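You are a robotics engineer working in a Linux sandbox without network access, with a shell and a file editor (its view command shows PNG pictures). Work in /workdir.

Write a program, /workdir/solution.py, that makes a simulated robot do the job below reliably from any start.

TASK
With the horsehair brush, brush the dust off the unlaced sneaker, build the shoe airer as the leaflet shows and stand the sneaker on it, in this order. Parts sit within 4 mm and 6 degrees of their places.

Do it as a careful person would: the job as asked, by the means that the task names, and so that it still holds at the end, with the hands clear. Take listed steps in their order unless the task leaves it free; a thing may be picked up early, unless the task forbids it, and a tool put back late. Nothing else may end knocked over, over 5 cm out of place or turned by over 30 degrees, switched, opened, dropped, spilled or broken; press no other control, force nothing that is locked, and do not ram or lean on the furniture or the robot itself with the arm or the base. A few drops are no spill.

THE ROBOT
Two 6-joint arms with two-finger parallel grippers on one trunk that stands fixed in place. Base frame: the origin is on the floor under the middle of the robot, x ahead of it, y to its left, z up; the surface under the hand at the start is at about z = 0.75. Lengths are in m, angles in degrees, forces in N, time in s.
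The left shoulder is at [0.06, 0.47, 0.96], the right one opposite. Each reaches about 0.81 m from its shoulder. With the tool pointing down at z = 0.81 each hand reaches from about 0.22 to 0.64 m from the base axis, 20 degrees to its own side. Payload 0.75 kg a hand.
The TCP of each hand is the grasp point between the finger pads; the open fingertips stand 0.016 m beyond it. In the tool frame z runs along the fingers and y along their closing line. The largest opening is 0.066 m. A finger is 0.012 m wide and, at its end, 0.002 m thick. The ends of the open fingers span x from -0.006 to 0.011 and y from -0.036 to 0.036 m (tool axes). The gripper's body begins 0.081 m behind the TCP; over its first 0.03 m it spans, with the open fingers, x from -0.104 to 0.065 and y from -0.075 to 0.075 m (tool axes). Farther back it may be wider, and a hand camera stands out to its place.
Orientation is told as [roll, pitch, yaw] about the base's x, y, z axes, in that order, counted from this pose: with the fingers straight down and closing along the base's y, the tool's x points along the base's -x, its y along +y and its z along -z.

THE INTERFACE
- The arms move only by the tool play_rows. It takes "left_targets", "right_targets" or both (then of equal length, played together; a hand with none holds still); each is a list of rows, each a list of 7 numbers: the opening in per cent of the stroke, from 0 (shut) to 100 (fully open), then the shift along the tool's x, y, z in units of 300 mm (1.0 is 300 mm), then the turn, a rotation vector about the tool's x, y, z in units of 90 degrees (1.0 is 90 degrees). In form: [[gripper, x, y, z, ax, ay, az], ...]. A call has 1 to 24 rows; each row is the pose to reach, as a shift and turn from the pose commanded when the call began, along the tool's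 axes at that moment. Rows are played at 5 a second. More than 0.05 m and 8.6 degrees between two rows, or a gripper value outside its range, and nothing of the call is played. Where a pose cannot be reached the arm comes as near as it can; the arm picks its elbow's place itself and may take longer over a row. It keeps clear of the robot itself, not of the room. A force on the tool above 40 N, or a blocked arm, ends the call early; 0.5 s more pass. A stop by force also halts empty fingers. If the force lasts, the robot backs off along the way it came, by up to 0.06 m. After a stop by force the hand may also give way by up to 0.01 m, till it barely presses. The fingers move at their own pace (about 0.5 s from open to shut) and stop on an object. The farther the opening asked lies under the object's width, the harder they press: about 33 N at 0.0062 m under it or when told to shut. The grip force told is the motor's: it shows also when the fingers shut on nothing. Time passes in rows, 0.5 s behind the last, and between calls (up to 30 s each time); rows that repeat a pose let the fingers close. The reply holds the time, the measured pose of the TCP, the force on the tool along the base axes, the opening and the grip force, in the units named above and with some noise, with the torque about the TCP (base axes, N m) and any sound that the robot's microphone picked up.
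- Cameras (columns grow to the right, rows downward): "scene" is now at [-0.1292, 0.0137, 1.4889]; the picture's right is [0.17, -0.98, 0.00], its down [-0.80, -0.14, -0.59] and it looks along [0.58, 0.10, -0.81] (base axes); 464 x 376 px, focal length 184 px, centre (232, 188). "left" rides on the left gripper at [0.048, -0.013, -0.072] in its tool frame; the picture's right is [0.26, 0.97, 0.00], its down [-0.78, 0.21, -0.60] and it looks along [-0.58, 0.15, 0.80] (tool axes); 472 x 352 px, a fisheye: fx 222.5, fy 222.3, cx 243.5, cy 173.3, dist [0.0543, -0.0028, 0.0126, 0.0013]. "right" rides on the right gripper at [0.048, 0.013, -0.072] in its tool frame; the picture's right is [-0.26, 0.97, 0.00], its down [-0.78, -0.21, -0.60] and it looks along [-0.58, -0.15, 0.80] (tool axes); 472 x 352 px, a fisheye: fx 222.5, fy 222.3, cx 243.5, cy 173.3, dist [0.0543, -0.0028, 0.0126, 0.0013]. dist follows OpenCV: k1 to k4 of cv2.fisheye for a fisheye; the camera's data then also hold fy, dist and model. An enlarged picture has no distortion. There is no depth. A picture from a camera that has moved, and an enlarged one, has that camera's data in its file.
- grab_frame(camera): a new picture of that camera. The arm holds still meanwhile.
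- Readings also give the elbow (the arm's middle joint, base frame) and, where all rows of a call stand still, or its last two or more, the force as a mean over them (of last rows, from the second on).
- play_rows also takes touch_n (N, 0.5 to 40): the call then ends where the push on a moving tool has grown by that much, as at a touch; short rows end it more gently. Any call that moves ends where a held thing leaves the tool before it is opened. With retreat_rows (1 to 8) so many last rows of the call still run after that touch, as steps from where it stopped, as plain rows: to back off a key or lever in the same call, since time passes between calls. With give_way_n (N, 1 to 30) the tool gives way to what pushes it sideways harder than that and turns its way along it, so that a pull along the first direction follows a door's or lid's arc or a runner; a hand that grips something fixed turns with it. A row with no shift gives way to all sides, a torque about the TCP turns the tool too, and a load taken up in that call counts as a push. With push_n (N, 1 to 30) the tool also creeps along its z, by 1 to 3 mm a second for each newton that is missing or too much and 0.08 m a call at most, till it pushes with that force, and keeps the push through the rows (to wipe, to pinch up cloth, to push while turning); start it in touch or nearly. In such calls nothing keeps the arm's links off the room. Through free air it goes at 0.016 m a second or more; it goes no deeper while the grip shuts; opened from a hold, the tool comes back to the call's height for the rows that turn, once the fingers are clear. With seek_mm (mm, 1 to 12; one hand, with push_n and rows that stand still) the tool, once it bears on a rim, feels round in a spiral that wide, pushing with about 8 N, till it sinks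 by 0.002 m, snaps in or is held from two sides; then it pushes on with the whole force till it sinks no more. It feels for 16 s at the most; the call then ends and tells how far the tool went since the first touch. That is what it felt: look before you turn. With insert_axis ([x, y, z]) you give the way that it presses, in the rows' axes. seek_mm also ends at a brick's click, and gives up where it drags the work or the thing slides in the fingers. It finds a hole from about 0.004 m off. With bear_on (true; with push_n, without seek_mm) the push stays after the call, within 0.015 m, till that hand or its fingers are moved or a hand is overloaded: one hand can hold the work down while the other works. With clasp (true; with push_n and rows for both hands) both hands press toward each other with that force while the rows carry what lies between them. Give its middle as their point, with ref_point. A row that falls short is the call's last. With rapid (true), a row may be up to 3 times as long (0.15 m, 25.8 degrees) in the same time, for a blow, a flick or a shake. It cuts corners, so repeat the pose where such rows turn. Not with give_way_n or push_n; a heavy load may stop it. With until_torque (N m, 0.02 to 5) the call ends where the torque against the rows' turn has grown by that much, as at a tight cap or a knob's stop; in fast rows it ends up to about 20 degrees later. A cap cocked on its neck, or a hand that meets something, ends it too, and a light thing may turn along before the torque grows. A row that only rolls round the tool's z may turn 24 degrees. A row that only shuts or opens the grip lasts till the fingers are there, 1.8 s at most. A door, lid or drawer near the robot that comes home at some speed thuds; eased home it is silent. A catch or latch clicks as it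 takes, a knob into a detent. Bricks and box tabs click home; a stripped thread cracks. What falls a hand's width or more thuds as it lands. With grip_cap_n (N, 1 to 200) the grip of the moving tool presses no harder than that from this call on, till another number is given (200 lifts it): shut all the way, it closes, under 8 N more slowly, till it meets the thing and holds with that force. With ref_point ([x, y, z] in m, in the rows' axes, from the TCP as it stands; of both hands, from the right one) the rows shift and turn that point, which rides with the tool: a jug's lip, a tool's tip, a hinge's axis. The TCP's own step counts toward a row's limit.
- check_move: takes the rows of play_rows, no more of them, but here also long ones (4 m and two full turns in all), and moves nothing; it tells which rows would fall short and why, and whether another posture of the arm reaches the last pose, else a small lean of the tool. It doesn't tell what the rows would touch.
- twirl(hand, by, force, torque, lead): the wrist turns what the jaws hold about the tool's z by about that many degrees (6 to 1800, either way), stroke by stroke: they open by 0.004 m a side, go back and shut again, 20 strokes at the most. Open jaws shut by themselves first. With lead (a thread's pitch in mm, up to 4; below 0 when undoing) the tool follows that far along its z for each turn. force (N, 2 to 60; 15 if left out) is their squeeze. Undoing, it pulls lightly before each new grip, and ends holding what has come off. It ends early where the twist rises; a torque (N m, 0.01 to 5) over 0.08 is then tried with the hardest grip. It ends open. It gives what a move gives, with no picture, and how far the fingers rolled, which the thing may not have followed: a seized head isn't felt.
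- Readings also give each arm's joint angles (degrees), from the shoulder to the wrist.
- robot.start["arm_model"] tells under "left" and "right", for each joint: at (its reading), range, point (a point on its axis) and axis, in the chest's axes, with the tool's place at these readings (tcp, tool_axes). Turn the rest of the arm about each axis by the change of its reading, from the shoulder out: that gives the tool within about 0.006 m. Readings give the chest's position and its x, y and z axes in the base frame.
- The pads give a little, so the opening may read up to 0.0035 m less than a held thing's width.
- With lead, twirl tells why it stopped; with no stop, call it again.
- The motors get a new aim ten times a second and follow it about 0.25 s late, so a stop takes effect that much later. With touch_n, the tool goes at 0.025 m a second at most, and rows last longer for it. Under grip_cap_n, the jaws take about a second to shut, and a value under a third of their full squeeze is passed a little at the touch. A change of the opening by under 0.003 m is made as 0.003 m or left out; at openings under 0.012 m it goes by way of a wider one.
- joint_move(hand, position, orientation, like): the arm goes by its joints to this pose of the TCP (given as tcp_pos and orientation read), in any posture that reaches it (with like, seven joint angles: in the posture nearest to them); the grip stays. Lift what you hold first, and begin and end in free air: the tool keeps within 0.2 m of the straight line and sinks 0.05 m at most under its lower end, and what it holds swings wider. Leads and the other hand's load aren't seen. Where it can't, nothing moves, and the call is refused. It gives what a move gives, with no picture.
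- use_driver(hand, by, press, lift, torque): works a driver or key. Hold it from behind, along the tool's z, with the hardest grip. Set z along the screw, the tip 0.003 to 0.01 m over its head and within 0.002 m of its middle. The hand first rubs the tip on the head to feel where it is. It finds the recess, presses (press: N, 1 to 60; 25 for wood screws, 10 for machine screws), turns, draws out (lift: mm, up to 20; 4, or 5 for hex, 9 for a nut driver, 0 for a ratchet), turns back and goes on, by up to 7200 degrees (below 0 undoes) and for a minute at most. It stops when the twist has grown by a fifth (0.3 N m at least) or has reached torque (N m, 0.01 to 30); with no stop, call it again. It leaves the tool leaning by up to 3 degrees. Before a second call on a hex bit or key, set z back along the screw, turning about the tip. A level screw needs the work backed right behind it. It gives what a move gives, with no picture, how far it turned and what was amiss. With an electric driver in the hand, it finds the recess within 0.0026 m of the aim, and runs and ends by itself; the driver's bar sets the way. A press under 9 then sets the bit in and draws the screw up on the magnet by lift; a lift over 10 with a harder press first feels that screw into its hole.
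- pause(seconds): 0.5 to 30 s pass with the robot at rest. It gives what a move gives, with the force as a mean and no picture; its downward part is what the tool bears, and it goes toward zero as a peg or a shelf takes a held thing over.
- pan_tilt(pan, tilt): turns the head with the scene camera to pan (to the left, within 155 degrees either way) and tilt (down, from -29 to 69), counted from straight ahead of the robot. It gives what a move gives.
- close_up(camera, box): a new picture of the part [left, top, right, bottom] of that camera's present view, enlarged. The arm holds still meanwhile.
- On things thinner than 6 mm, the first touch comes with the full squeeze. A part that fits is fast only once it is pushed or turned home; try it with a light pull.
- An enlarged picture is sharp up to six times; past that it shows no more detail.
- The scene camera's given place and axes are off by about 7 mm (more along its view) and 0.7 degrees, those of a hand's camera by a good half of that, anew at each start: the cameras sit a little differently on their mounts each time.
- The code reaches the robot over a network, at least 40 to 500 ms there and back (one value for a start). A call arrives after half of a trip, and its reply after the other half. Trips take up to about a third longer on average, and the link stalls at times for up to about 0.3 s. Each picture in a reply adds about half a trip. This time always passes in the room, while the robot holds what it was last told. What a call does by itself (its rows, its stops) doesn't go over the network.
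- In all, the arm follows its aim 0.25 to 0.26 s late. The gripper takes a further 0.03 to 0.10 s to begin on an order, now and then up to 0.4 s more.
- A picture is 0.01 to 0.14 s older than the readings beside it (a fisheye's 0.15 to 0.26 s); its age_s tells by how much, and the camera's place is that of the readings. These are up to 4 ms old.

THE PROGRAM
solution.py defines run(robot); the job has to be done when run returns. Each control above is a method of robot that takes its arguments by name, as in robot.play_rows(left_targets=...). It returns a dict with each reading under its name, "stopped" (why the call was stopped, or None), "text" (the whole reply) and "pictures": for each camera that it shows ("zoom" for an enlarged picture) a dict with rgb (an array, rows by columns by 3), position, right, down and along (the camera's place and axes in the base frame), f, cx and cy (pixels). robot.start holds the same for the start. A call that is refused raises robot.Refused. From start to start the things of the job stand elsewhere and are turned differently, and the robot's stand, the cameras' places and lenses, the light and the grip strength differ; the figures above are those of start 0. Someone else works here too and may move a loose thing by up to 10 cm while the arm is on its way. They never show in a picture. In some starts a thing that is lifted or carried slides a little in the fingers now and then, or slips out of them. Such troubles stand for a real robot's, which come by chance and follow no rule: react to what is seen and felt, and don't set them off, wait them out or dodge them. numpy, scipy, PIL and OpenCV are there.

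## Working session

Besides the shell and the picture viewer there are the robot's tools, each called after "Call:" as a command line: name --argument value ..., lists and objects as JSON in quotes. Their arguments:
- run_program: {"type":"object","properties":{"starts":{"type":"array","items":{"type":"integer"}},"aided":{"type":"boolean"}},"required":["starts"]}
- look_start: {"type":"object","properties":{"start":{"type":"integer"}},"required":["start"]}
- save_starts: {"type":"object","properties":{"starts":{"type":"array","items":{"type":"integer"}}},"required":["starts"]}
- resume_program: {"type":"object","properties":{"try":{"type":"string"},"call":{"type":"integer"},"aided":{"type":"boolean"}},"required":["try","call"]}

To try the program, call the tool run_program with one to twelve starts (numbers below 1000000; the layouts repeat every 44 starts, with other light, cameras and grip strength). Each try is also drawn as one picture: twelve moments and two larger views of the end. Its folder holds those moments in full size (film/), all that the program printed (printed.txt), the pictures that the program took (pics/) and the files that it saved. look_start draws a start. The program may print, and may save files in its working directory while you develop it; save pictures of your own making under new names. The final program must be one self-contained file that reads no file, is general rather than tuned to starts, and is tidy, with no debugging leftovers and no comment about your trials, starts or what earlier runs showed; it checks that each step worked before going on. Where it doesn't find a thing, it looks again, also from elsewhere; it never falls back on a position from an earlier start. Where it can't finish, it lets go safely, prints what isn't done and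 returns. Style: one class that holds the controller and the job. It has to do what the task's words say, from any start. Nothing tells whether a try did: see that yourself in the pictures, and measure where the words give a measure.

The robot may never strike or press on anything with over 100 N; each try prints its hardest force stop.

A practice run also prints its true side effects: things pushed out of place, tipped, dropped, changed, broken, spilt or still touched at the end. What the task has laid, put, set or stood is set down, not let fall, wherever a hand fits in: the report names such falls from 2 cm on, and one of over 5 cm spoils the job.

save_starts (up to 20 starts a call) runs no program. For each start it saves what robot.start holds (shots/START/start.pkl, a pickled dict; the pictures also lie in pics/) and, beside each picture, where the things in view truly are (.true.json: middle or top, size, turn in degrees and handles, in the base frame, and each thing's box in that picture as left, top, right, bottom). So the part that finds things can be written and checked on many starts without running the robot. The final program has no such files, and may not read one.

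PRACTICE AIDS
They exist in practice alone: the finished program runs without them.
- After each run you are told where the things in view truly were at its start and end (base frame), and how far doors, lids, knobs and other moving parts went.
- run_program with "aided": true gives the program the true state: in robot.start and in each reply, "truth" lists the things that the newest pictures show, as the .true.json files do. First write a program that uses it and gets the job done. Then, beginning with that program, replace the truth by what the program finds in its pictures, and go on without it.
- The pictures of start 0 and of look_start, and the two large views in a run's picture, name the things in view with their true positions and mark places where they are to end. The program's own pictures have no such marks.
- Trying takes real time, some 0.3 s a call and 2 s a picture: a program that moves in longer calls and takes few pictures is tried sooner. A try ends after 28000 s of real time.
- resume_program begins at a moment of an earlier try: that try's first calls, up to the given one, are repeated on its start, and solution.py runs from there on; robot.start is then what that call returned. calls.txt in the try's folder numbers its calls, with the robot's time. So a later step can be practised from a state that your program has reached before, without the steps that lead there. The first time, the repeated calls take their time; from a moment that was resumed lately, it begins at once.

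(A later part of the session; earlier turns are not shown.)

```bash
cd /workdir && cat src/d_fit.py src/e_arm.py
```

```text
# ---------------------------------------------------------------- pictures and model fitting

HUES = np.float32([[0.5, 3, 1.5], [0.5, -3, 1.5], [0.5, 0, -3]])  # weighs hue over brightness


def make_view(picture, camera, own=()):
    """A picture with its lens, its camera's frame, its gradients and things only it shows."""
    rgb = np.asarray(picture['rgb'], np.float32)
    soft = cv2.GaussianBlur(rgb, (0, 0), 0.7)
    return Record(camera=camera, own=list(own), rgb=rgb, f=picture['f'], dist=picture.get('dist'),
                  focal=np.array([picture['f'], picture.get('fy', picture['f'])]),
                  centre=np.array([picture['cx'], picture['cy']]) - 0.5,
                  slopes=[cv2.Sobel(soft, -1, k, 1 - k, ksize=3, scale=1 / 8) for k in (1, 0)],
                  level=cv2.GaussianBlur(rgb.mean(2), (0, 0), 2) + 25)


def camera_pose(picture):
    return pose(picture['position'], nearest_axes([picture[k] for k in ('right', 'down', 'along')]))


def project(view, points):
    """Pixels of points in the base frame, and whether the picture covers them."""
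    local = apply(inverse(world(view.camera)), points)
    radius = norm(local[..., :2]) + 1e-12
    angle = np.arctan2(radius, local[..., 2])
    if view.dist is None:
        out = np.tan(np.minimum(angle, 1.3))
    else:
        out = angle * np.polyval([*view.dist[::-1], 1], np.minimum(angle, 1.3) ** 2)
    pixels = local[..., :2] * (out / radius)[..., None] * view.focal + view.centre
    size = np.array(view.rgb.shape[1::-1])
    return pixels, (angle < 1.08) & ((pixels > 2) & (pixels < size - 3)).all(-1)


def sample(image, pixels):
    return cv2.remap(image, pixels.astype(np.float32), None, cv2.INTER_LINEAR,
                     borderMode=cv2.BORDER_REPLICATE)


def cast(origin, rays, things):
    """Distance, index of the thing and face normal where each ray first meets a thing."""
    depth, index = np.full(len(rays), np.inf), np.full(len(rays), -1)
    normals = np.zeros((len(rays), 3))
    for k, thing in enumerate(things):
        at, planes = world(thing), thing.shape.planes
        start, ways = apply(inverse(at), origin), rays @ at[:3, :3]
        ends = (thing.shape.bounds - start)[:, None] / (ways + 1e-12)
        near = np.flatnonzero(ends.min(0).max(1) < np.minimum(ends.max(0).min(1), depth))
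        rate = (ways[near] @ planes[..., :3].reshape(-1, 3).T).reshape(len(near), len(planes), 6)
        rate[rate == 0] = 1e-12
        length = (planes[..., 3] - planes[..., :3] @ start) / rate
        entry = np.where(rate < 0, length, -np.inf)
        first = entry.max(2)
        leave = np.where(rate > 0, length, np.inf).min(2)
        first[(first > leave) | (first < 0)] = np.inf
        rows, best = np.arange(len(near)), first.argmin(1)
        face = planes[best, entry[rows, best].argmax(1), :3]
        hit = first[rows, best] < depth[near]
        depth[near[hit]], index[near[hit]] = first[rows, best][hit], k
        normals[near[hit]] = face[hit] @ at[:3, :3].T
    return depth, index, normals


def in_line(eye, a, b):
    """Whether much of one thing is seen from an eye where another one is."""
    core = apply(world(a), 0.7 * a.shape.points + 0.3 * a.corners.mean(0))[::3]
    return (cast(eye, unit(core - eye), b.parts)[1] >= 0).mean() > 0.35


def tones(things, index, normals):
    """The colours to expect where rays have met things; not a number where that isn't known."""
    colours = np.array([thing.shape.colour or (np.nan,) * 3 for thing in things] + [(np.nan,) * 3])
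    return colours[index] * (0.7 + 0.3 * normals[..., 2:])


def visible_edges(view, things, wanted):
    """The edge points of the wanted things that a view shows, with the contrast to expect."""
    eye, things = world(view.camera)[:3, 3], things + view.own
    ranks = np.array([wanted.index(thing) if thing in wanted else -1 for thing in things] + [-1])
    found = [np.zeros((0, 10))]
    for thing, rank in zip(things, ranks):
        if rank >= 0:
            at, shape = world(thing), thing.shape
            points, tangents = apply(at, shape.points), shape.tangents @ at[:3, :3].T
            spacing = shape.pitch * view.f * norm(np.cross(unit(points - eye), tangents))
            share = np.minimum(1, spacing / norm(points - eye) / 5)
            keep = project(view, points)[1] & (np.arange(len(points)) * 0.618034 % 1 < share)
            swell = (shape.points * shape.swell) @ at[:3, :3].T
            found.append(np.c_[points, tangents, swell, np.full(len(points), rank)][keep])
    points, tangents, swell, owner = np.split(np.vstack(found), [3, 6, 9], axis=1)
    owner = owner[:, 0].astype(int)
    away = norm(points - eye)
    aside = unit(np.cross(points - eye, tangents)) * (away / view.f)[:, None]
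    depth, index, normals = (a.reshape(2, len(points), *a.shape[1:]) for a in cast(
        eye, unit(np.vstack([points - 1.3 * aside, points + 1.3 * aside]) - eye), things))
    tone = tones(things, index, normals)
    flat = (index[0] == index[1]) & ((normals[0] * normals[1]).sum(1) > 0.9)
    side, rows = (ranks[index[1]] == owner).astype(int), np.arange(len(points))
    keep = (depth.min(0) > away * (1 - 6 / view.f) - MM) & (ranks[index[side, rows]] == owner) & ~flat
    contrast = (tone[1] - tone[0]) / (tone.mean((0, 2))[:, None] + 25)
    # A shadow can turn a somewhat brighter ground into a darker one: there only the hue counts.
    ratio, grey = tone[side, rows].sum(1) / tone[1 - side, rows].sum(1), unit(tone.sum(0))
    shaded = (index[0] != index[1]) & (normals[1 - side, rows, 2] > 0.98) & (abs(ratio - 0.75) < 0.25)
    contrast = np.nan_to_num(contrast - grey * (shaded * (contrast * grey).sum(1))[:, None])
    return Record(points=points[keep], tangents=tangents[keep], aside=aside[keep],
                  owner=owner[keep], contrast=contrast[keep], side=side[keep],
                  tone=tone[side, rows][keep], swell=swell[keep])


def edge_peaks(view, pixels, normals, contrast, vague, span):
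    """Offsets and strengths of the four best colour steps across each model edge. Where gloss or
    shadow leave the colour vague, the step may also go the other way."""
    offsets = np.arange(-span, span + 1.0)
    line = pixels[:, None] + offsets[:, None] * normals[:, None]
    along = normals[:, None, ::-1] * (1, -1)
    slope = sum(sample(image, line + k * along) * normals[:, axis, None, None]
                for axis, image in enumerate(view.slopes) for k in (-1.5, 0, 1.5)) / 3
    signed = (norm(contrast) > 0.2)[:, None]
    answer = np.where(signed, (slope * unit(contrast)[:, None]).sum(2), norm(slope))
    answer[vague] = np.maximum(answer, 0.7 * norm(slope))[vague]
    before, here, after = answer[:, :-2], answer[:, 1:-1], answer[:, 2:]
    strength = np.maximum(here, 0) / sample(view.level, line)[:, 1:-1]
    strength *= (here >= before) & (here > after)
    place = offsets[1:-1] + (after - before) / (2 * np.maximum(2 * here - before - after, 1e-6))
    best = np.argsort(-strength * np.exp(-(offsets[1:-1] / span) ** 2), axis=1)[:, :4]
    strength = np.take_along_axis(strength, best, 1)
    expected = np.where(signed, 0.03 + 0.04 * norm(contrast)[:, None], 0.06)
    return (np.take_along_axis(place, best, 1).clip(-span, span),
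            strength ** 2 / (strength ** 2 + expected ** 2), signed[:, 0])


def linearise(views, things, wanted, free, doubt):
    """Edge offsets in all views, and how they change with the free frames' parameters and with
    the size of each wanted thing."""
    parts, rough = [], np.array([thing.shape.rough for thing in wanted])
    vague = np.array([thing.shape.glossy or bool(thing.parent and thing.parent.shades) for thing in wanted])
    for view in views:
        edges = visible_edges(view, things, wanted)
        if not len(edges.points):
            continue
        pixels = project(view, edges.points)[0]
        rate = np.stack([project(view, edges.points + 1e-5 * axis)[0] - pixels
                         for axis in np.eye(3)], 2) / 1e-5
        normals = unit(np.einsum('nik,nk->ni', rate, edges.tangents))[:, ::-1] * (1, -1)
        pull = np.einsum('ni,nik->nk', normals, rate)
        sign = np.sign((pull * edges.aside).sum(1))[:, None]
        normals, pull = normals * sign, pull * sign
        columns = []
        for node, scale in free:
            at = world(node)
            moves = np.array([hangs_on(thing, node) for thing in wanted], float)[edges.owner]
            moves -= hangs_on(view.camera, node)
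            lever = np.cross(edges.points - at[:3, 3], pull)
            columns.append(np.c_[pull @ at[:3, :3], lever @ at[:3, :3]] @ scale * moves[:, None])
        columns.append((pull * edges.swell).sum(1)[:, None] * np.eye(len(wanted))[edges.owner])
        slope = np.hstack(columns)
        blur = np.hypot(1, rough[edges.owner] * norm(pull))[:, None]
        span = int(min(max(2.5 * doubt * np.percentile(norm(slope), 90), 3 + 2 * blur.max()), 60))
        places, *more = edge_peaks(view, pixels, normals, edges.contrast, vague[edges.owner], span)
        parts.append((slope / blur, places / blur, *more, edges.owner))
    return [np.concatenate(column) for column in zip(*parts)]


def fit(views, things, wanted, free, tries=1):
    """Move the free frames, each given as (frame, spread), till the models meet the pictures.

    Several guesses are drawn from the spreads and annealed side by side. The result tells for
    each wanted thing how many clear edge points it should show and how many of them were met, and
    what doubt is left.
    """
    homes = [node.at for node, _ in free]
    cuts = np.cumsum([scale.shape[1] for _, scale in free])
    state = np.zeros(cuts[-1])
    result = Record(met=np.zeros(len(wanted)), count=np.zeros(len(wanted)), support=0)
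    for doubt, count in ((1.0, tries), (0.1, 1), (0.0, 1)):
        measured = linearise(views, things, wanted, free, doubt)
        if not measured:
            return result
        slope, places, strengths, signed, owner = measured
        slope = slope[:, slope.any(0) | (np.arange(slope.shape[1]) < cuts[-1])]
        state = np.pad(state[:cuts[-1]], (0, slope.shape[1] - cuts[-1]))
        identity, weight = np.eye(len(state)), np.where(signed, 0.3, 0.15)
        steps = np.random.default_rng(0).normal(size=(count, len(state)))
        steps[0] = 0
        widest = np.clip(doubt * np.median(norm(slope)) * (0.3 if count > 1 else 0.7), 1.2, 8)
        for width in np.geomspace(widest, 0.8, 10 if doubt else 5):
            errors = places - (steps @ slope.T)[..., None]
            belief = strengths * np.exp(-0.5 * (errors / width) ** 2)
            total = belief.sum(2) + 0.1
            normal = (slope.T * (weight * (1 - 0.1 / total))[:, None]) @ slope / width ** 2
            force = (weight * (belief * errors).sum(2) / total) @ slope / width ** 2
            steps += np.linalg.solve(normal + identity, (force - state - steps)[..., None])[..., 0]
        scores = np.log(total / 0.1) @ weight - 0.5 * norm(state + steps) ** 2
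        best = scores.argmax()
        state += steps[best]
        for (node, scale), home, part in zip(free, homes, np.split(state, cuts)):
            node.at = home @ moved(np.eye(4), scale @ part)
    met = (strengths * (np.abs(errors[best]) < 1.3)).max(1) > 0.3
    result.met, result.count = (np.bincount(owner, a, len(wanted)) for a in (met & signed, signed))
    rates = slope[:, :2].T ** 2 * signed
    spare = 2 * rates.max()
    result.support = ((rates @ met + spare) / (rates.sum(1) + spare + 1e-9)).min()
    left = np.linalg.inv(normal[best] + identity)
    result.doubt = [scale @ left[end - scale.shape[1]:end, end - scale.shape[1]:end] @ scale.T
                    for (_, scale), end in zip(free, cuts)]
    return result


def search(view, things, thing, extent, grain, yaws, count):
    """The likeliest poses of a thing that stands within an extent of where it is put, with scores.

    The picture is mapped onto level planes. There the colours and the steps in colour that the
    model should show at its edges are compared, for each place and each turn.
    """
    home, eye = thing.at, world(view.camera)[:3, 3]
    centre, size = home[:3, 3], np.round(np.array(extent) / grain).astype(int)
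    border = round((norm(thing.shape.corners).max() + 0.04) / grain)
    cells = np.stack(np.meshgrid(*(np.arange(-n - border, n + border + 1) for n in size), [0],
                                 indexing='ij'), -1)[:, :, 0] * grain
    soft = cv2.GaussianBlur(view.rgb, (0, 0), 0.5 * grain * view.f / norm(centre - eye))
    levels = np.array([(*centre[:2], TABLE_TOP + z) for z in np.arange(0.011, 0.14, 0.016)])
    planes = [np.log(sample(soft, project(view, level + cells)[0]) + 25) for level in levels]
    rays = unit(levels[0] + cells[::7, ::7].reshape(-1, 3) - eye)
    expected = np.log(tones(things, *cast(eye, rays, things)[1:]) + 25)
    light = np.nanmedian(planes[0][::7, ::7].reshape(-1, 3) - expected, axis=0)
    scores = np.zeros((len(yaws), *2 * size + 1), np.float32)
    for score, yaw in zip(scores, yaws):
        thing.at = pose(centre, spin(z=yaw)[:3, :3] @ home[:3, :3])
        edges = visible_edges(view, things, thing.parts)
        for k in np.linspace(0, len(edges.side) - 1, 80 if len(edges.side) else 0).astype(int):
            level = np.abs(levels[:, 2] - edges.points[k, 2]).argmin()
            rays = edges.points[k] + np.outer((0, 1), edges.aside[k]) - eye
            spot, beside = (eye - centre + rays * (levels[level] - eye)[2] / rays[:, 2:])[:, :2] / grain
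            starts = np.round(spot + border + np.outer((-1.5, 1.5), unit(beside - spot))).astype(int)
            seen = [planes[level][a:a + len(score), b:b + score.shape[1]] for a, b in starts]
            weights = np.float32(edges.contrast[k] / (0.04 + 0.3 * norm(edges.contrast[k]) ** 2))
            wrong = (seen[edges.side[k]] - np.float32(light + np.log(edges.tone[k] + 25))) @ HUES
            score += np.clip((seen[1] - seen[0]) @ weights, -0.5, 1) + np.maximum(1 - norm(wrong), -0.5)
    thing.at, places = home, []
    for _ in range(count):
        k, row, column = np.unravel_index(scores.argmax(), scores.shape)
        x, y = (np.array([row, column]) - size) * grain
        places.append((scores.max() / 160, pose(centre + (x, y, 0), spin(z=yaws[k])[:3, :3] @ home[:3, :3])))
        near = np.abs(np.sin((np.array(yaws) - yaws[k]) * DEG)) < 0.4
        scores[near, max(row - 8, 0):row + 9, max(column - 8, 0):column + 9] = -np.inf
    return places


# ---------------------------------------------------------------- arms

JOINTS = [0, 1, 3, 4, 5, 6]  # the model's third joint is fixed
DOWN = spin(y=180)
STROKE = 66 * MM
REACH = 0.597  # shoulder to wrist, short of a straight elbow
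FRICTION = np.array([0.12, 0.72, 0.36, 0.15, 0.22, 0.12]) * DEG  # how far a joint trails its aim
SAG = np.array([0, 3.2, 1.0, 0, 0, 0]) * DEG  # per metre of lever
# What the readings may be off by: joint offsets, bending per metre of lever, a part that changes
# with the posture, and the place of the base.
ERRORS = np.r_[np.array([1, 1, 1, 2, 2, 2]) * DEG, [1.5 * DEG] * 6,
               [1.2 * MM] * 3, [0.35 * DEG] * 3, [8 * MM] * 3]
PASSING = slice(12, 18)


def reading(reply, name):
    return pose(reply[name + '_tcp_pos']) @ spin(*reply[name + '_orientation']) @ DOWN


def make_arm(start, name):
    """An arm's joint axes from the robot's own description, its body and its state."""
    model = start['arm_model'][name]
    chest = pose(start['chest position'], np.array(start['chest axes']).T)
    rows = {key: np.array(model[key], float)[JOINTS] for key in ('at', 'range', 'point', 'axis')}
    tool, home = frame(reading(start, name)), rows['at'] * DEG
    mount = inverse(tool.at) @ camera_pose(start['pictures'][name])
    arm = Record(name=name, home=home, limits=rows['range'] * DEG,
                 home_tool=chest @ pose(model['tcp'], nearest_axes(model['tool_axes'])),
                 points=apply(chest, rows['point']), axes=unit(rows['axis'] @ chest[:3, :3].T),
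                 tool=tool, mount=mount, camera=frame(mount, tool), pod=frame(None, tool, CAMERA_POD),
                 fingers=[frame(None, tool, shape) for shape in FINGERS], forearm=frame(shape=FOREARM),
                 joints=home, aim=home, trail=np.zeros(6),
                 errors=np.zeros(len(ERRORS)), doubt=np.diag(ERRORS ** 2),
                 opening=STROKE, width=STROKE, held=None, hold=frame(None, tool, shades=True),
                 grasp=None, origin=None)
    arm.body = arm.fingers + [frame(None, *pair) for pair in zip(arm.fingers, KNUCKLES)]
    arm.body += [frame(None, tool, PALM), arm.forearm]
    return arm


def forward(arm, joints):
    """The tool's pose as the motors tell it, its Jacobian and the places of the joints."""
    axes, place, points, ways = np.eye(3), np.zeros(3), [], []
    for point, axis, angle in zip(arm.points, arm.axes, joints - arm.home):
        points.append(axes @ point + place)
        ways.append(axes @ axis)
        axes = axes @ turn(axis * angle)
        place = points[-1] - axes @ point
    tool, points, ways = pose(place, axes) @ arm.home_tool, np.array(points), np.array(ways)
    return tool, np.vstack([np.cross(ways, tool[:3, 3] - points).T, ways.T]), points


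def error_rates(jacobian):
    """How the tool's pose changes with each of the ERRORS."""
    return np.hstack([jacobian, jacobian * jacobian[2], np.eye(6), np.eye(6, 3)])


def true_forward(arm, joints):
    """The same with the errors that the pictures have shown."""
    tool, jacobian, points = forward(arm, joints + arm.errors[:6])
    return moved(tool, error_rates(jacobian)[:, 6:] @ arm.errors[6:]), jacobian, points


def solve(model, arm, target, joints):
    """Joint angles near the given ones at which a model of the arm meets the target, or None."""
    for _ in range(20):
        tool, jacobian, _ = model(arm, joints)
        error = gap(tool, target)
        if np.abs(error).max() < 2e-5:
            return joints
        step = np.linalg.solve(jacobian.T @ jacobian + 1e-6 * np.eye(6), jacobian.T @ error)
        joints = joints + step * min(1, 0.5 / np.abs(step).max())
    return None


def wrist_of(arm, tool):
    """Where the wrist is, seen from the shoulder."""
    return apply(tool @ inverse(arm.home_tool), arm.points[4]) - arm.points[1]


def stretch(arm, tool):
    """How far the wrist is from the shoulder; the readings' errors shift it a little."""
    return norm(wrist_of(arm, tool) - arm.errors[-3:])


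def within_reach(arm, tool):
    """Whether a pose may be planned for; the last millimetres are kept for corrections."""
    return stretch(arm, tool) < REACH + 3 * MM


def leeway(arm, joints):
    return np.minimum(joints - arm.limits[:, 0], arm.limits[:, 1] - joints).min()


def plain_joints(arm, target):
    """The elbow-up posture in which an arm that doesn't bend meets a pose within its reach."""
    axes, wrist = arm.axes, wrist_of(arm, target) - arm.errors[-3:]
    upper, fore = arm.points[[2, 4]] - arm.points[[1, 2]]
    bend = angle_about(axes[2], upper, fore)
    cosine = (wrist @ wrist - upper @ upper - fore @ fore) / (2 * norm(upper) * norm(fore))
    elbow = math.copysign(math.acos(min(cosine, 1)), bend) - bend
    waist = angle_about(axes[0], upper + fore, wrist)
    first, third = turn(axes[0] * waist), turn(axes[2] * elbow)
    shoulder = angle_about(axes[1], upper + third @ fore, wrist @ first)
    rest = (first @ turn(axes[1] * shoulder) @ third).T @ target[:3, :3] @ arm.home_tool[:3, :3].T
    changes = [waist, shoulder, elbow]
    for axis, pointer in axes[[(3, 5), (4, 5), (5, 4)], :]:
        changes.append(angle_about(axis, pointer, rest @ pointer))
        rest = turn(-axis * changes[-1]) @ rest
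    return (arm.home + changes - arm.errors[:6] + math.pi) % math.tau - math.pi


def joints_for(arm, target):
    """The posture for a pose of the tool, or None if it is out of reach."""
    if not 0.2 < stretch(arm, target) < REACH + 7 * MM:
        return None
    joints = plain_joints(arm, target)
    joints = solve(true_forward, arm, target, joints) if leeway(arm, joints) > 0 else None
    return None if joints is None or leeway(arm, joints) < 3 * DEG or joints[4] < 12 * DEG else joints


def effort(arm, joints):
    """A cost for a posture: far from the present one, near a joint's limit, with a straight wrist
    or a straight elbow."""
    reach = stretch(arm, true_forward(arm, joints)[0])
    return (np.abs(joints - arm.joints).max() / 3 + max(0, 25 - leeway(arm, joints) / DEG) / 5
            + 0.7 / math.sin(joints[4]) + max(0, reach - 0.55) / 0.02)


def drawn_in(arm, target):
    """The pose moved level toward the shoulder, as far as it lies out of reach."""
    wrist = wrist_of(arm, target) - arm.errors[-3:]
    excess = norm(wrist[:2]) - math.sqrt(max(REACH ** 2 - wrist[2] ** 2, 0.05))
    return shift(*-max(excess, 0) * unit(wrist[:2])) @ target


def path_through(arm, joints, corners, pace):
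    """Postures, a row apart, along straight lines through poses; None if one is out of reach."""
    path = [joints]
    for corner in corners:
        first, last = path[-1], joints_for(arm, corner)
        if last is None:
            return None
        start = true_forward(arm, first)[0]
        step, swing = gap(start, corner), np.abs(last - first).max()
        count = math.ceil(max(norm(step[:3]) / pace, norm(step[3:]) / 0.12, swing / 0.12, 1))
        for share in np.arange(1, count) / count:
            target, guess = moved(start, step * share), first + (last - first) * share
            if swing > math.pi / 2:
                target[:3, :3] = true_forward(arm, guess)[0][:3, :3]
            path.append(solve(true_forward, arm, drawn_in(arm, target), guess))
            if path[-1] is None or np.abs(path[-1] - path[-2]).max() > 0.4:
                return None
        path.append(last)
    return path[1:]


def eased(arm, path):
    """A path at half the pace where the elbow is nearly straight: haste reads as a force there."""
    result = []
    for ends in zip([arm.joints] + path, path):
        if max(stretch(arm, true_forward(arm, joints)[0]) for joints in ends) > REACH - 0.012:
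            result.append(np.mean(ends, axis=0))
        result.append(ends[1])
    return result


def set_body(arm, joints, width):
    """Put the arm's frames in a posture."""
    arm.tool.at, jacobian, points = true_forward(arm, joints)
    for finger, side in zip(arm.fingers, (1, -1)):
        finger.at = shift(y=side * width / 2)
    back, across = unit(points[2] - points[4]), jacobian[3:, 2]
    arm.forearm.at = pose(points[4], nearest_axes([back, across, np.cross(back, across)]))


def set_joints(arm, told):
    """Follow a reading of the tool's pose; what was learned about the last posture fades."""
    joints = solve(forward, arm, told, arm.joints)
    keep = np.ones(len(ERRORS))
    keep[PASSING] = math.exp(-norm(joints - arm.joints) / 0.6 - 0.01)
    arm.errors *= keep
    arm.doubt = arm.doubt * np.outer(keep, keep) + np.diag(ERRORS ** 2 * (1 - keep ** 2))
    arm.joints = joints
    set_body(arm, joints, arm.width)


def tool_rates(arm):
    """The error rates along the tool's own axes."""
    tool, jacobian, _ = true_forward(arm, arm.joints)
    return np.kron(np.eye(2), tool[:3, :3].T) @ error_rates(jacobian)


def learn(arm, doubt_left):
    """Kalman update of the arm's errors, after a fit has moved its tool frame."""
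    step = gap(np.eye(4), inverse(true_forward(arm, arm.joints)[0]) @ arm.tool.at)
    rates = tool_rates(arm)
    before = rates @ arm.doubt @ rates.T
    gain = arm.doubt @ rates.T @ np.linalg.inv(before)
    arm.errors += gain @ step
    arm.doubt -= gain @ (before - doubt_left) @ gain.T


def lead(arm, joints, trail):
    """How far the motors' aim has to be ahead of the joints, for friction and weight."""
    return FRICTION * trail + SAG * forward(arm, joints)[1][2]
```

```bash
cd /workdir && cat src/f_kinds.py src/g_control.py
```

```text
# ---------------------------------------------------------------- how the things are found and held

FINGERTIP = shift(4.2 * MM, 0, 17.9 * MM)


def rolled(angle, height):
    return shift(z=height * MM) @ spin(x=angle) @ shift(z=-height * MM)


def resting(shape, at):
    """A pose raised or lowered till the shape touches the ground."""
    return shift(z=-apply(at, shape.corners)[:, 2].min()) @ at


def leaning(shape, height, angles):
    """A thing rolled onto an edge, as a slanting hand takes or leaves it; each pose with a cost."""
    return [((angle / 10) ** 2, resting(shape, rolled(angle, height))) for angle in angles]


def rolled_back(lean, width):
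    """How far the brush has failed to roll with a slanting hand. It holds the fingers wider then."""
    askew = np.interp(width / MM, (39.2, 41.3, 43.7), (0, 8, 22))
    return rolled(-np.clip(turn_of(lean)[0] / DEG, -askew, askew), 32)


def grasps_along(site, jaws, offsets, tilts=(-20, 0, 20), leans=((0, np.eye(4)),), flips=(0, 0)):
    """Tool poses that close across a site's x axis with the fingertips at it. jaws tells in mm how
    far the fingers are open round the thing, between which widths they are on it, and how far they
    reach down its sides. flips is the cost of having the camera behind the fingers and ahead."""
    gape, narrowest, widest, depth = np.array(jaws) * MM
    return [Record(key=object(), gape=gape, widths=(narrowest, widest), depth=depth, leans=leans,
                   cost=abs(offset) / 40 + (tilt / 25) ** 2 + flips[flip],
                   at=site @ shift(offset * MM, 0, 5 * MM * math.sin(abs(tilt) * DEG))
                   @ spin(y=tilt) @ spin(z=180 * flip) @ DOWN @ inverse(FINGERTIP))
            for offset, tilt, flip in itertools.product(offsets, tilts, (0, 1))]


def sideways(middle, beyond, jaws, offsets):
    """Grasps of a thing that lies on either side, with the fingertips some mm beyond its middle."""
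    return [grasp for roll in (90, -90)
            for grasp in grasps_along(middle @ spin(x=roll) @ shift(z=-beyond * MM), jaws, offsets)]


def pinches(side, x, tilts, cost=0):
    """Grasps of the wall beside the sneaker's ankle, on its right (-1) or its left side (1)."""
    wall = shift(x * MM, side * 38 * MM, 60 * MM) @ spin(x=8.5 * side, z=8.5 * side)
    return grasps_along(wall, (36, 4, 21, 32), [0], tilts,
                        leaning(SNEAKER[0], 76, np.arange(0, 29, 7) * -side),
                        (cost + 1 - side, cost + 1 + side))


def backed_off(tool, height):
    """A tool's pose raised by some height in the plane of its fingers."""
    way = (0, 0, 1) - tool[2, 1] * tool[:3, 1]
    return shift(*way * height / way[2]) @ tool


# Beside the robot's platform there is room only for the thin ends of the fingers.
SIDE_GRASPS = [grasp for z, jaws, offsets, cost in ((34, (26, 4, 13, 35), (-15, 0), 0),
                                                    (45, (18, 4, 13, 24), (-3,), 3))
               for grasp in grasps_along(shift(z=z * MM) @ spin(z=90), jaws, offsets,
                                         range(-30, 31, 10), flips=(cost, cost))]
HEEL_STOP_SITE, HEEL_STOP_JAWS = shift(z=20 * MM), (38, 11, 20, 22)
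BRUSH_SITE, BRUSH_JAWS = shift(z=18 * MM), (58, 34, 45, 24)
BRUSH_LEANS = leaning(BRUSH[1], 32, (0, -8, 8, -16, 16, -22, 22))
BRUSH_ON_SIDE = sideways(shift(z=20.8 * MM), 6, (62, 25, 47, 26), (-32, 32))
BRUSH_ON_BACK = grasps_along(shift(z=36 * MM) @ spin(x=180), (58, 34, 45, 36), (-30, 30))
# For brushing it is held at the end that works, where a push has no leverage on the grip. Its
# other end is on the camera's side.
BRUSHING_GRASPS = [grasp for grasp in grasps_along(BRUSH_SITE, BRUSH_JAWS, (-38, 38), (-12, -3, 6), BRUSH_LEANS[:3])
                   if grasp.at[0, 0] * grasp.at[0, 3] < 0]
PINCHES = {side: pinches(side, -66, [-10]) for side in (-1, 1)}

# A search goes by grain and yaws, after a fall also by rests; sharpness is the share of the edges
# that a good fit meets. A toppled thing is lifted by one of its rescues, and the other hand has it
# upright by one of its takings. play: how it may shift in the fingers. slack: how far from its
# place it may end.
FIXTURE_KIND = dict(sharpness=0.9, grain=4 * MM, yaws=range(-45, 46, 5), rests=[])
PART_KIND = dict(play=spread([1.5, 0.2, 1], [0.5, 2, 0.4]), slack=4 * MM)
SIDE_KIND = dict(PART_KIND, sharpness=0.85, grain=3 * MM, yaws=range(0, 360, 4),
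                 rests=[spin(y=angle) for angle in (0, 30, -30, 60, -60, 90, -90)],
                 rescues=sideways(shift(0, 44 * MM, 27.5 * MM) @ spin(z=90), 3, (66, 49, 59, 8), [0]),
                 grasps=SIDE_GRASPS, takings=SIDE_GRASPS)
SLAT_KIND = dict(PART_KIND, sharpness=0.92, grain=2 * MM, yaws=range(0, 180, 4), rests=[spin()],
                 grasps=grasps_along(shift(z=3.5 * MM), (27, 11, 20, 12), range(-26, 27, 13),
                                     range(-40, 41, 10), leaning(SLAT, 9, (0, -10, 10, -20, 20))))
HEEL_STOP_KIND = dict(SLAT_KIND, sharpness=0.85, rests=[spin(), spin(x=90)],
                      rescues=sideways(shift(z=21 * MM), 4, (56, 37, 47, 12), (-38, 38)),
                      takings=grasps_along(HEEL_STOP_SITE, HEEL_STOP_JAWS, (-24, 24)),
                      grasps=grasps_along(HEEL_STOP_SITE, HEEL_STOP_JAWS, range(-26, 27, 13), range(-40, 41, 10),
                                          leaning(HEEL_STOP, 28, (0, -15, 15, -24, 24, -30, 30))))
BRUSH_KIND = dict(sharpness=0.98, grain=3 * MM, yaws=range(0, 180, 8), slack=8 * MM,
                  rests=[spin(x=angle) for angle in (0, 90, -90, 180)],
                  rescues=BRUSH_ON_SIDE + BRUSH_ON_BACK,
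                  takings=grasps_along(BRUSH_SITE, BRUSH_JAWS, (-26, 26)),
                  grasps=grasps_along(BRUSH_SITE, BRUSH_JAWS, range(-24, 25, 12), range(-50, 51, 10), BRUSH_LEANS),
                  play=spread([1.5, 0.6, 1.5], [2.5, 3, 1]))
SNEAKER_KIND = dict(sharpness=0.58, grain=4 * MM, yaws=range(0, 360, 8), rests=[spin()], slack=9 * MM,
                    grasps=sum((PINCHES[side] + pinches(side, -82, (0, 10, 20), 3) for side in (-1, 1)), []),
                    play=spread([1.5, 0.3, 1.2], [3, 3, 2]))


# ---------------------------------------------------------------- places

def tipped(y, z, angle):
    """A side with its high end tipped down, from that end's shift in millimetres."""
    return shift(0, (y - 124.8) * MM, z * MM) @ spin(x=angle) @ shift(y=124.8 * MM)


# The ways into a place, as poses seen from it. A side is hardly shorter than its slot: one end
# goes in first and slides up to the slot's end, then the other end comes down.
LAY_DOWN = [shift(z=12 * MM), shift(z=-4 * MM)]
BACK_IN = [shift(x * MM, 0, z * MM) for x, z in ((7, 14), (4, 3), (1, -3))]
DROP_IN = [shift(z=z * MM) for z in (21, 14, 14, -2.5)]
SLIDE_IN = [tipped(*step) for step in ((5, 23, 3), (5, 17, 3), (5, 7, 3), (-2, 7, 3), (-2, 7, 3),
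                                       (-2, 7, 3), (-2, 6, 0), (0, -2.5, 0))]


def make_place(at, parent, entry=LAY_DOWN, cost=0):
    return frame(at, parent, entry=entry, cost=cost)


def has_hold(arm):
    return arm.grasp.widths[0] < arm.width < arm.grasp.widths[1]


def toppled(thing):
    return world(thing)[2, 2] < 0.7


def loosened(hold):
    """Whether a load has turned or slid so far in the fingers that it needs a new grasp."""
    slide = gap(FINGERTIP, hold @ FINGERTIP)
    return norm(slide[:3]) > 12 * MM or norm(slide[3:]) > 26 * DEG


def sits(thing, places, share=1):
    return any(misplaced(thing, world(place)).max() < share * thing.slack for place in places)


# ---------------------------------------------------------------- the dusty part of the sneaker

def upper_at(along, up):
    """Points on the sneaker's upper. along counts the stations from the heel by the right side
    round the toe; up is 0 at the sole, 1 at half height, 2 at the top and 3 on the middle line."""
    rings = SNEAKER_RINGS[1:] * MM
    loop = np.concatenate([rings[..., [0, 1, 3]], rings[:, ::-1, [0, 2, 3]]], 1)
    grid = np.concatenate([loop, (loop[-1:] + loop[-1:, ::-1]) / 2 + (0, 0, 2 * MM)])
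    where = np.broadcast_arrays(np.expand_dims(up, -1), np.expand_dims(along, -1), range(3))
    return ndimage.map_coordinates(grid, where, order=1, mode='grid-wrap')


def make_patch(side, along, up):
    """A part of the upper: points for lengthwise strokes that rise and fall over it, its axes
    (along, up and out), and spots to watch."""
    u, v = 11.5 + side * (11.5 - np.mean(along)), np.mean(up)
    length, height = np.ptp(along) / 2, np.ptp(up) / 2
    ahead = unit(upper_at(u + 0.7, v) - upper_at(u - 0.7, v))
    out = unit(np.cross(ahead, upper_at(u, v + 0.45) - upper_at(u, v - 0.45)))
    phases, shares = np.arange(18) * math.tau / 18, np.linspace(-1, 1, 8)
    return Record(key=object(), side=side, gain=0, axes=np.array([ahead, np.cross(out, ahead), out]).T,
                  points=upper_at(u + length * np.cos(3 * phases), v + height * np.sin(phases + 0.35)),
                  spots=upper_at(u + 0.7 * length * shares, v + 1.2 * height * shares[:, None]))


def make_patches():
    """Two rows of patches from heel to toe on either side. All of the heel goes with the right."""
    low, high = (0.35, 0.85), (1.3, 1.75)
    heel = [make_patch(-1, along, up) for along in ((-2.5, -0.7), (-0.3, 1.5)) for up in (low, high)]
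    return heel + [make_patch(side, along, up) for side in (-1, 1) for along, up in (
        ((1.9, 3.3), low), ((1.9, 3.3), high), ((3.5, 4.8), low), ((3.5, 4.7), high),
        ((5.0, 6.2), low), ((4.85, 5.95), high), ((6.4, 7.6), low), ((6.0, 7.1), high),
        ((7.8, 9.1), (0.45, 1.05)), ((7.2, 8.4), (1.4, 1.75)), ((9.0, 10.7), (0.85, 1.45)),
        ((8.0, 9.6), (1.9, 2.5)))]


def brush_poses(patch, end):
    """Poses of the brush across a patch's strokes, with a corner at one end of its bristles at the
    origin and the rest slanting away; each with a cost. Strokes along the brush would turn it in
    the fingers."""
    for roll, pitch, yaw in itertools.product((-23, 23), (19, 11, 4), (0, -30, 30)):
        at = pose(axes=patch.axes) @ spin(roll, pitch * end, 90 * end + yaw)
        corner = min(BRUSH[1].corners, key=lambda corner: apply(at, corner) @ patch.axes[:, 2])
        yield Record(cost=((19 - pitch) / 9) ** 2 + abs(yaw) / 25, at=at @ shift(*-corner))


# ---------------------------------------------------------------- the controller and the job

PARKED = {'left': shift(0.28, 0.66, 1.08) @ spin(z=40) @ DOWN,
          'right': shift(0.33, -0.55, 1.13) @ spin(z=-40) @ DOWN}
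ON_TABLE, ASLANT = spread([3, 3, 0], [0, 0, 2]), spread(3, 5)
# Offsets of the brush from a patch: before and after a rub, and the farthest, with their points.
STAND_OFF = np.array([0, 0, 45]) * MM
STROKE_ENDS = [(3, np.array([0, 6, -13]) * MM), (12, np.array([0, 0, -13]) * MM)]
HEAD_DOUBT = spread([4, 4, 10], 0.45)
MOUNT_DOUBT = spread([3, 3, 5], 0.3)


class ShoeCare:
    """The controller and the job. A step that goes wrong raises RuntimeError."""

    def __init__(self, robot):
        self.robot = robot
        self.arms = [make_arm(robot.start, name) for name in ('left', 'right')]
        self.head = frame()
        self.board = make_thing('board', BOARD, CLEATS, **FIXTURE_KIND)
        self.foot = make_thing('foot', FOOT, **FIXTURE_KIND)
        self.sides = [make_thing('side', SIDE, **SIDE_KIND) for _ in range(2)]
        self.heel_stop = make_thing('heel stop', HEEL_STOP, **HEEL_STOP_KIND)
        self.slats = [make_thing('slat', SLAT, **SLAT_KIND) for _ in range(5)]
        self.brush = make_thing('brush', *BRUSH, **BRUSH_KIND)
        self.sneaker = make_thing('sneaker', *SNEAKER, **SNEAKER_KIND)
        self.table, self.platform = frame(shape=TABLE), frame(shape=PLATFORM)
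        self.room = [self.table, self.platform]
        self.known = []
        self.patches = make_patches()
        self.dusty = list(self.patches)
        self.pans = itertools.cycle((0, 15, -15))
        self.grasp, self.shunned = None, []
        self.moving = False
        self.read(robot.start)

    # ------------------------------------------------------------ moving

    def read(self, reply):
        for arm in self.arms:
            arm.width = reply[arm.name + '_gripper_width']
            arm.joints, before = np.array(reply[arm.name + '_joint angles'])[JOINTS] * DEG, arm.joints
            if norm(arm.joints - before) < 1:
                arm.joints = before
            set_joints(arm, reading(reply, arm.name))

    def partner(self, arm):
        return self.arms[arm is self.arms[0]]

    def drive(self, arm, path):
        """Play postures as rows, each with its lead."""
        start, old_trail = arm.joints, arm.trail
        bias = arm.aim - start - lead(arm, start, old_trail)
        place, trail, aims = start, old_trail, []
        for joints in path:
            moves = np.abs(joints - place) > 0.04 * DEG
            place, trail = np.where(moves, joints, place), np.where(moves, np.sign(joints - place), trail)
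            if not aims and np.abs(trail - old_trail).max() > 1:
                aims.append(start + bias + lead(arm, start, trail))
            aims.append(place + bias + lead(arm, place, trail))
        self.play(arm, aims)
        arm.trail = trail

    def play(self, arm, aims):
        """Send the motors' aims as rows that aren't too long, and keep track of what is commanded."""
        chain = [arm.aim]
        for aim in aims:
            step = gap(forward(arm, chain[-1])[0], forward(arm, aim)[0])
            count = 1 + int(max(norm(step[:3]) / 0.047, norm(step[3:]) / 0.14))
            chain += list(np.linspace(chain[-1], aim, count + 1)[1:])
        for first in range(1, len(chain), 24):
            part, start = chain[first:first + 24], arm.joints
            back = inverse(forward(arm, arm.aim)[0])
            steps = [gap(np.eye(4), back @ forward(arm, aim)[0]) for aim in part]
            rows = [[100 * arm.opening / STROKE, *step[:3] / 0.3, *step[3:] / (90 * DEG)]
                    for step in steps]
            reply = self.robot.play_rows(**{arm.name + '_targets': np.array(rows).tolist()})
            self.read(reply)
            self.moving = True
            if reply['stopped']:
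                arm.trail = np.sign(arm.joints - start)
                arm.aim = arm.joints + lead(arm, arm.joints, arm.trail)
                raise RuntimeError('the %s hand was stopped' % arm.name)
            arm.aim = part[-1]

    def go(self, arm, *corners, pace=8 * MM):
        """Take the tool along straight lines through poses. Returns the posture planned for the last."""
        path = path_through(arm, arm.joints, corners, pace)
        if path is None:
            raise RuntimeError('a pose is out of the %s hand\'s reach' % arm.name)
        self.drive(arm, path)
        return path[-1]

    def lift(self, arm, height, pace=8 * MM):
        self.go(arm, drawn_in(arm, shift(z=height) @ arm.tool.at), pace=pace)

    def settle(self, arm):
        """Take the lead out of the motors' aim, so that an arm which is to stay doesn't creep on."""
        self.play(arm, [arm.aim - FRICTION * arm.trail])
        arm.trail = np.zeros(6)

    def grip(self, arm, opening, rows=3):
        arm.opening = opening
        self.play(arm, [arm.aim] * rows)

    def clearance(self, arm, joints, width, spared=(), enough=25 * MM):
        """The least gap between an arm, with what it holds, and all else. The fingers and their
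        load may come near the spared things."""
        set_body(arm, joints, width)
        load = arm.held.parts if arm.held else []
        moving = arm.body + [arm.pod] + load
        others = [other for other in self.in_sight() if other not in moving]
        (low, high), (other_low, other_high) = bounds_of(moving), bounds_of(others)
        apart = np.maximum(low[:, None] - other_high, other_low - high[:, None]).max(2)
        for i, j in np.argwhere(apart < enough):
            if enough > 0 and not (others[j] in spared and moving[i] in arm.fingers + load):
                enough = distance(moving[i], others[j], enough)
        set_body(arm, arm.joints, arm.width)
        return enough

    def route(self, arm, target, margins=(0, 20 * MM, 2 * MM)):
        """Postures that lead up, across and down to a pose, as low as these legs keep their
        margins; or None."""
        start, width = arm.tool.at, arm.width if arm.held else arm.opening
        lowest, highest = sorted((start[2, 3], target[2, 3]))
        for level in np.arange(min(highest, lowest + 0.06), 1.2, 0.02):
            path = [arm.joints]
            corners = [drawn_in(arm, shift(z=max(level - end[2, 3], 0)) @ end) for end in (start, target)]
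            for corner, margin in zip(corners + [target], margins):
                leg = path_through(arm, path[-1], [corner], 35 * MM)
                if leg is None or margin and any(self.clearance(arm, joints, width, (), margin) < margin
                                                 for joints in leg + path[-1:]):
                    break
                path += leg
            else:
                return path[1:]
        return None

    def travel(self, arm, target):
        for margins in ((2, 20, 2), (2, 6, 2), (0, 20, 2), (0, 4, 1)):
            path = self.route(arm, target, np.array(margins) * MM)
            if path:
                return self.drive(arm, eased(arm, path))
        raise RuntimeError('no free way for the %s hand' % arm.name)

    def park(self, arm):
        """Take a hand out of the other one's way and out of the scene camera's view."""
        if norm(gap(arm.tool.at, PARKED[arm.name])[:3]) > 0.04:
            self.travel(arm, PARKED[arm.name])
```

```bash
cd /workdir && cat src/h_see.py
```

```text
    # ------------------------------------------------------------ looking

    def steady(self):
        """Let the arms come to rest, for a picture is older than the readings beside it."""
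        if self.moving:
            self.read(self.robot.pause(seconds=0.5))
            self.moving = False

    def hand_view(self, arm):
        self.steady()
        picture = self.robot.grab_frame(camera=arm.name)['pictures'][arm.name]
        set_joints(arm, camera_pose(picture) @ inverse(arm.mount))
        return make_view(picture, arm.camera)

    def head_view(self, points):
        """The scene camera's enlarged picture of some points."""
        pixels = project(self.overview, points)[0]
        size = np.array(self.overview.rgb.shape[1::-1])
        half = size * np.clip((np.ptp(pixels, axis=0) / size).max(), 1 / 6, 0.99) / 2
        middle = np.clip((pixels.min(0) + pixels.max(0)) / 2, half, size - half)
        reply = self.robot.close_up(camera='scene', box=np.r_[middle - half, middle + half].tolist())
        return make_view(reply['pictures']['zoom'], self.head)

    def view_of(self, thing, margin=10 * MM):
        corners = apply(world(thing), thing.corners)
        return self.head_view(np.vstack([corners + step for step in block((-1, 1), (-1, 1), (0, 1)) / MM * margin]))

    def in_sight(self):
        return (self.room + [part for thing in self.known for part in thing.parts]
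                + [part for arm in self.arms for part in arm.body])

    def measure(self, views, things, loose, arm=None, least=0.6, wider=1, tries=24):
        """Fit the loose frames, and an arm's tool, to the views, with their doubts made wider.
        Tells whether enough of each thing's edges were met; if not, nothing changes."""
        free = [(node, wider * scale) for node, scale in loose]
        if arm:
            rates, doubt = tool_rates(arm), arm.doubt + 0.02 * (wider - 1) * np.diag(ERRORS ** 2)
            free.append((arm.tool, np.linalg.cholesky(rates @ doubt @ rates.T)))
        homes = [node.at for node, _ in free]
        wanted = [part for other in self.known for part in other.parts] + (arm.fingers if arm else [])
        result = fit(views, self.in_sight(), wanted, free, math.ceil(tries * wider))
        for thing, most in zip(things, (result.support + 0.1, 1)):
            own = [part in thing.parts for part in wanted]
            share = result.met[own].sum() / max(result.count[own].sum(), 20)
            if min(share, most) < least * thing.sharpness:
                for (node, _), home in zip(free, homes):
                    node.at = home
                return False
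        if arm:
            arm.doubt = doubt
            learn(arm, result.doubt[-1])
        return True

    def calibrate_camera(self, arm):
        """Find how the hand's camera sits on its mount, from the fingers at two openings."""
        views = []
        for opening in (STROKE / 3, STROKE):
            self.grip(arm, opening, 5)
            views.append(self.hand_view(arm))
            for part in arm.body[:4]:
                views[-1].own.append(frame(inverse(arm.tool.at) @ world(part), arm.tool, part.shape))
        fingers = views[0].own[:2] + views[1].own[:2]
        fits = []
        for x, y in ((0, 0), (0, 4), (0, -4), (4, 0), (-4, 0)):
            arm.camera.at = arm.mount @ shift(x * MM, y * MM)
            for tries in (64, 1):
                result = fit(views, [self.table], fingers, [(arm.camera, MOUNT_DOUBT)], tries)
            fits.append((result.met.sum() / max(result.count.sum(), 20), arm.camera.at))
        share, arm.camera.at = max(fits, key=lambda pair: pair[0])
        if share < 0.6:
            raise RuntimeError('the %s camera does not show its fingers' % arm.name)

    def calibrate_arm(self, arm):
        """Learn the errors of an arm's readings from views of the foot in unlike postures."""
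        side, seen = math.copysign(1, arm.points[0, 1]), 0
        for roll, pitch, yaw in ((0, 0, 0), (-35, 0, 70), (0, -35, -50), (-15, 15, -20), (-15, -15, 30)):
            target = drawn_in(arm, world(self.foot) @ shift(0, 0, 0.17)
                              @ spin(side * roll, pitch) @ spin(z=side * yaw) @ DOWN)
            if self.route(arm, target):
                self.travel(arm, target)
                seen += self.measure([self.hand_view(arm)], [self.foot], [], arm, 0.75, tries=96)
            if seen == 3:
                return self.park(arm)
        raise RuntimeError('the %s hand does not see the foot' % arm.name)

    def survey(self):
        """Find the board with the foot and the sides, and with them the scene camera's place. If the
        edge of the robot's platform is near enough to show beside them, measure that too."""
        self.read(self.robot.pan_tilt(pan=next(self.pans), tilt=55))
        picture = self.robot.grab_frame(camera='scene')['pictures']['scene']
        self.head.at = camera_pose(picture)
        self.overview = make_view(picture, self.head)
        self.foot.parent, self.foot.at = None, shift(0.42, 0.05, BOARD_TOP)
        places = search(self.overview, [frame(shape=TABLE), frame(self.foot.at, None, BOARD), self.foot],
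                        self.foot, (0.2, 0.35), 5 * MM, range(-12, 13, 4), 3)
        self.known = [self.board, self.foot] + self.sides
        for thing, x, y in zip(self.known[1:], (0, -0.05, 0.05), (0, 0.275, 0.275)):
            thing.parent, thing.at = self.board, shift(x, y)
        for _, self.board.at in places:
            views = [self.head_view(apply(self.board.at, block((-130, 130), (y - 160, y + 160), (0, 50))))
                     for y in (280, 0, -280)]
            loose = [(self.board, spread([8, 8, 0], [0, 0, 1])), (self.head, HEAD_DOUBT)]
            loose += [(thing, spread([1, 1.5, 0], [0, 0, 0.3])) for thing in self.known[1:]]
            if self.measure(views, [self.foot], loose, tries=64):
                fit(views, self.in_sight(), [self.platform], [(self.platform, spread([8, 0, 0], [0, 0, 0.8]))], 96)
                self.room[2:] = [frame(None, self.board, KEEP_OUT)]
                return
        self.known = []
        raise RuntimeError('the board with the foot was not found')

    def ground(self, thing, eye):
        """Move a thing along the line of sight to the lowest place where it is in nothing else."""
        corners = apply(thing.at, thing.corners)
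        ray = (eye - corners.mean(0)) / (eye - corners.mean(0))[2]
        thing.at = shift(*ray * (TABLE_TOP - corners[:, 2].min())) @ thing.at
        supports = [part for other in self.known for part in other.parts]
        for _ in range(50):
            if all(distance(part, other, 0) > -1.2 * MM for part in thing.parts[:2] for other in supports):
                return
            thing.at = shift(*ray * 2 * MM) @ thing.at

    def spot(self, view, group, centre, extent, fallen):
        """Search a view for like things that are not known; for fallen ones also aslant and
        toppled. Those found become known; the others are returned."""
        like, eye = group[0], world(view.camera)[:3, 3]
        probe = make_thing(like.name, *(part.shape for part in like.parts))
        things, places = self.in_sight() + probe.parts, []

        def is_new():
            return not any(in_line(eye, probe, other) for other in self.known
                           if other not in (self.board, self.foot))

        for rest, doubt, doubtful in [(spin(), ON_TABLE, 0)] + [(rest, ASLANT, 0.08) for rest in like.rests] * fallen:
            probe.at = shift(*centre[:2], (TABLE_TOP + BOARD_TOP) / 2) @ resting(probe, rest)
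            for score, probe.at in search(view, things, probe, extent, like.grain, like.yaws, 3 + 2 * len(group)):
                if not is_new():
                    continue
                for scale, tries in ((2, 32), (1, 8), (1, 1)):
                    self.ground(probe, eye)
                    result = fit([view], things, probe.parts, [(probe, scale * doubt)], tries)
                in_full = len(visible_edges(view, probe.parts, probe.parts).points)
                share = result.met.sum() / max(result.count.sum(), 0.5 * in_full, 20) / like.sharpness - doubtful
                if min(share, result.support / like.sharpness) > 0.75:
                    places.append((share + score, probe.at))
        missing = list(group)
        for _, probe.at in sorted(places, key=lambda place: -place[0]):
            if missing and is_new():
                thing = missing.pop(0)
                flip = like.yaws.stop == 180 and world(thing)[:3, 0] @ probe.at[:3, 0] < 0
                thing.parent, thing.at = None, probe.at @ spin(z=180 * flip)
                self.known.append(thing)
        return missing

    def views_from_hands(self, centre):
        """Pictures of a spot from each empty hand that can get above it."""
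        for arm in sorted(self.arms, key=lambda arm: norm(arm.points[1] - centre)):
            target = drawn_in(arm, shift(centre[0] - 0.03, centre[1], TABLE_TOP + 0.22) @ DOWN)
            if not arm.held and norm(target[:2, 3] - centre[:2]) < 0.22 and self.route(arm, target):
                arm.opening = STROKE
                self.travel(arm, target)
                view = self.hand_view(arm)
                self.park(arm)
                yield view

    def find(self, group, centre, extent, fallen=False):
        """Find like things round a centre, else anywhere on and behind the board: with the scene
        camera, and with the hands' cameras."""
        self.known = [thing for thing in self.known if thing not in group]
        tiles = apply(world(self.board), list(itertools.product((0, 0.22), (-0.33, -0.11, 0.11, 0.33), [0])))
        tiles = [(tile, (0.13, 0.13)) for tile in tiles[norm(tiles - centre).argsort()]]
        looks = [(False, centre, extent), (True, centre, extent)]
        looks += [(False, *tile) for tile in tiles] + [(True, *tile) for tile in tiles[:3]]
        for by_hand, middle, extent in looks:
            reach = np.array(extent) + np.abs(group[0].shape.corners).max()
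            middle = np.r_[middle[:2], TABLE_TOP]
            for view in self.views_from_hands(middle) if by_hand else [
                    self.head_view(middle + block((-1, 1), (-1, 1), (0, 1)) / MM * (*reach, 0.03))]:
                group = self.spot(view, group, middle, extent, fallen)
                if not group:
                    return
        raise RuntimeError('the %s was not found' % group[0].name)

    def refresh(self, thing):
        """Measure a thing that no hand holds, and search for it if it isn't where it was. The
        parts of the airer hide each other, so less of them has to show."""
        if thing in self.known:
            view = self.view_of(thing, 20 * MM)
            tests = [(0.75, 1), (0.75, 3.5)] + [(0.5, 0.3, 1)] * hangs_on(thing, self.foot)
            if any(self.measure([view], [thing], [(thing, ON_TABLE)], None, *test) for test in tests):
                return
        self.find([thing], world(thing)[:3, 3], (0.12, 0.12), fallen=True)
```

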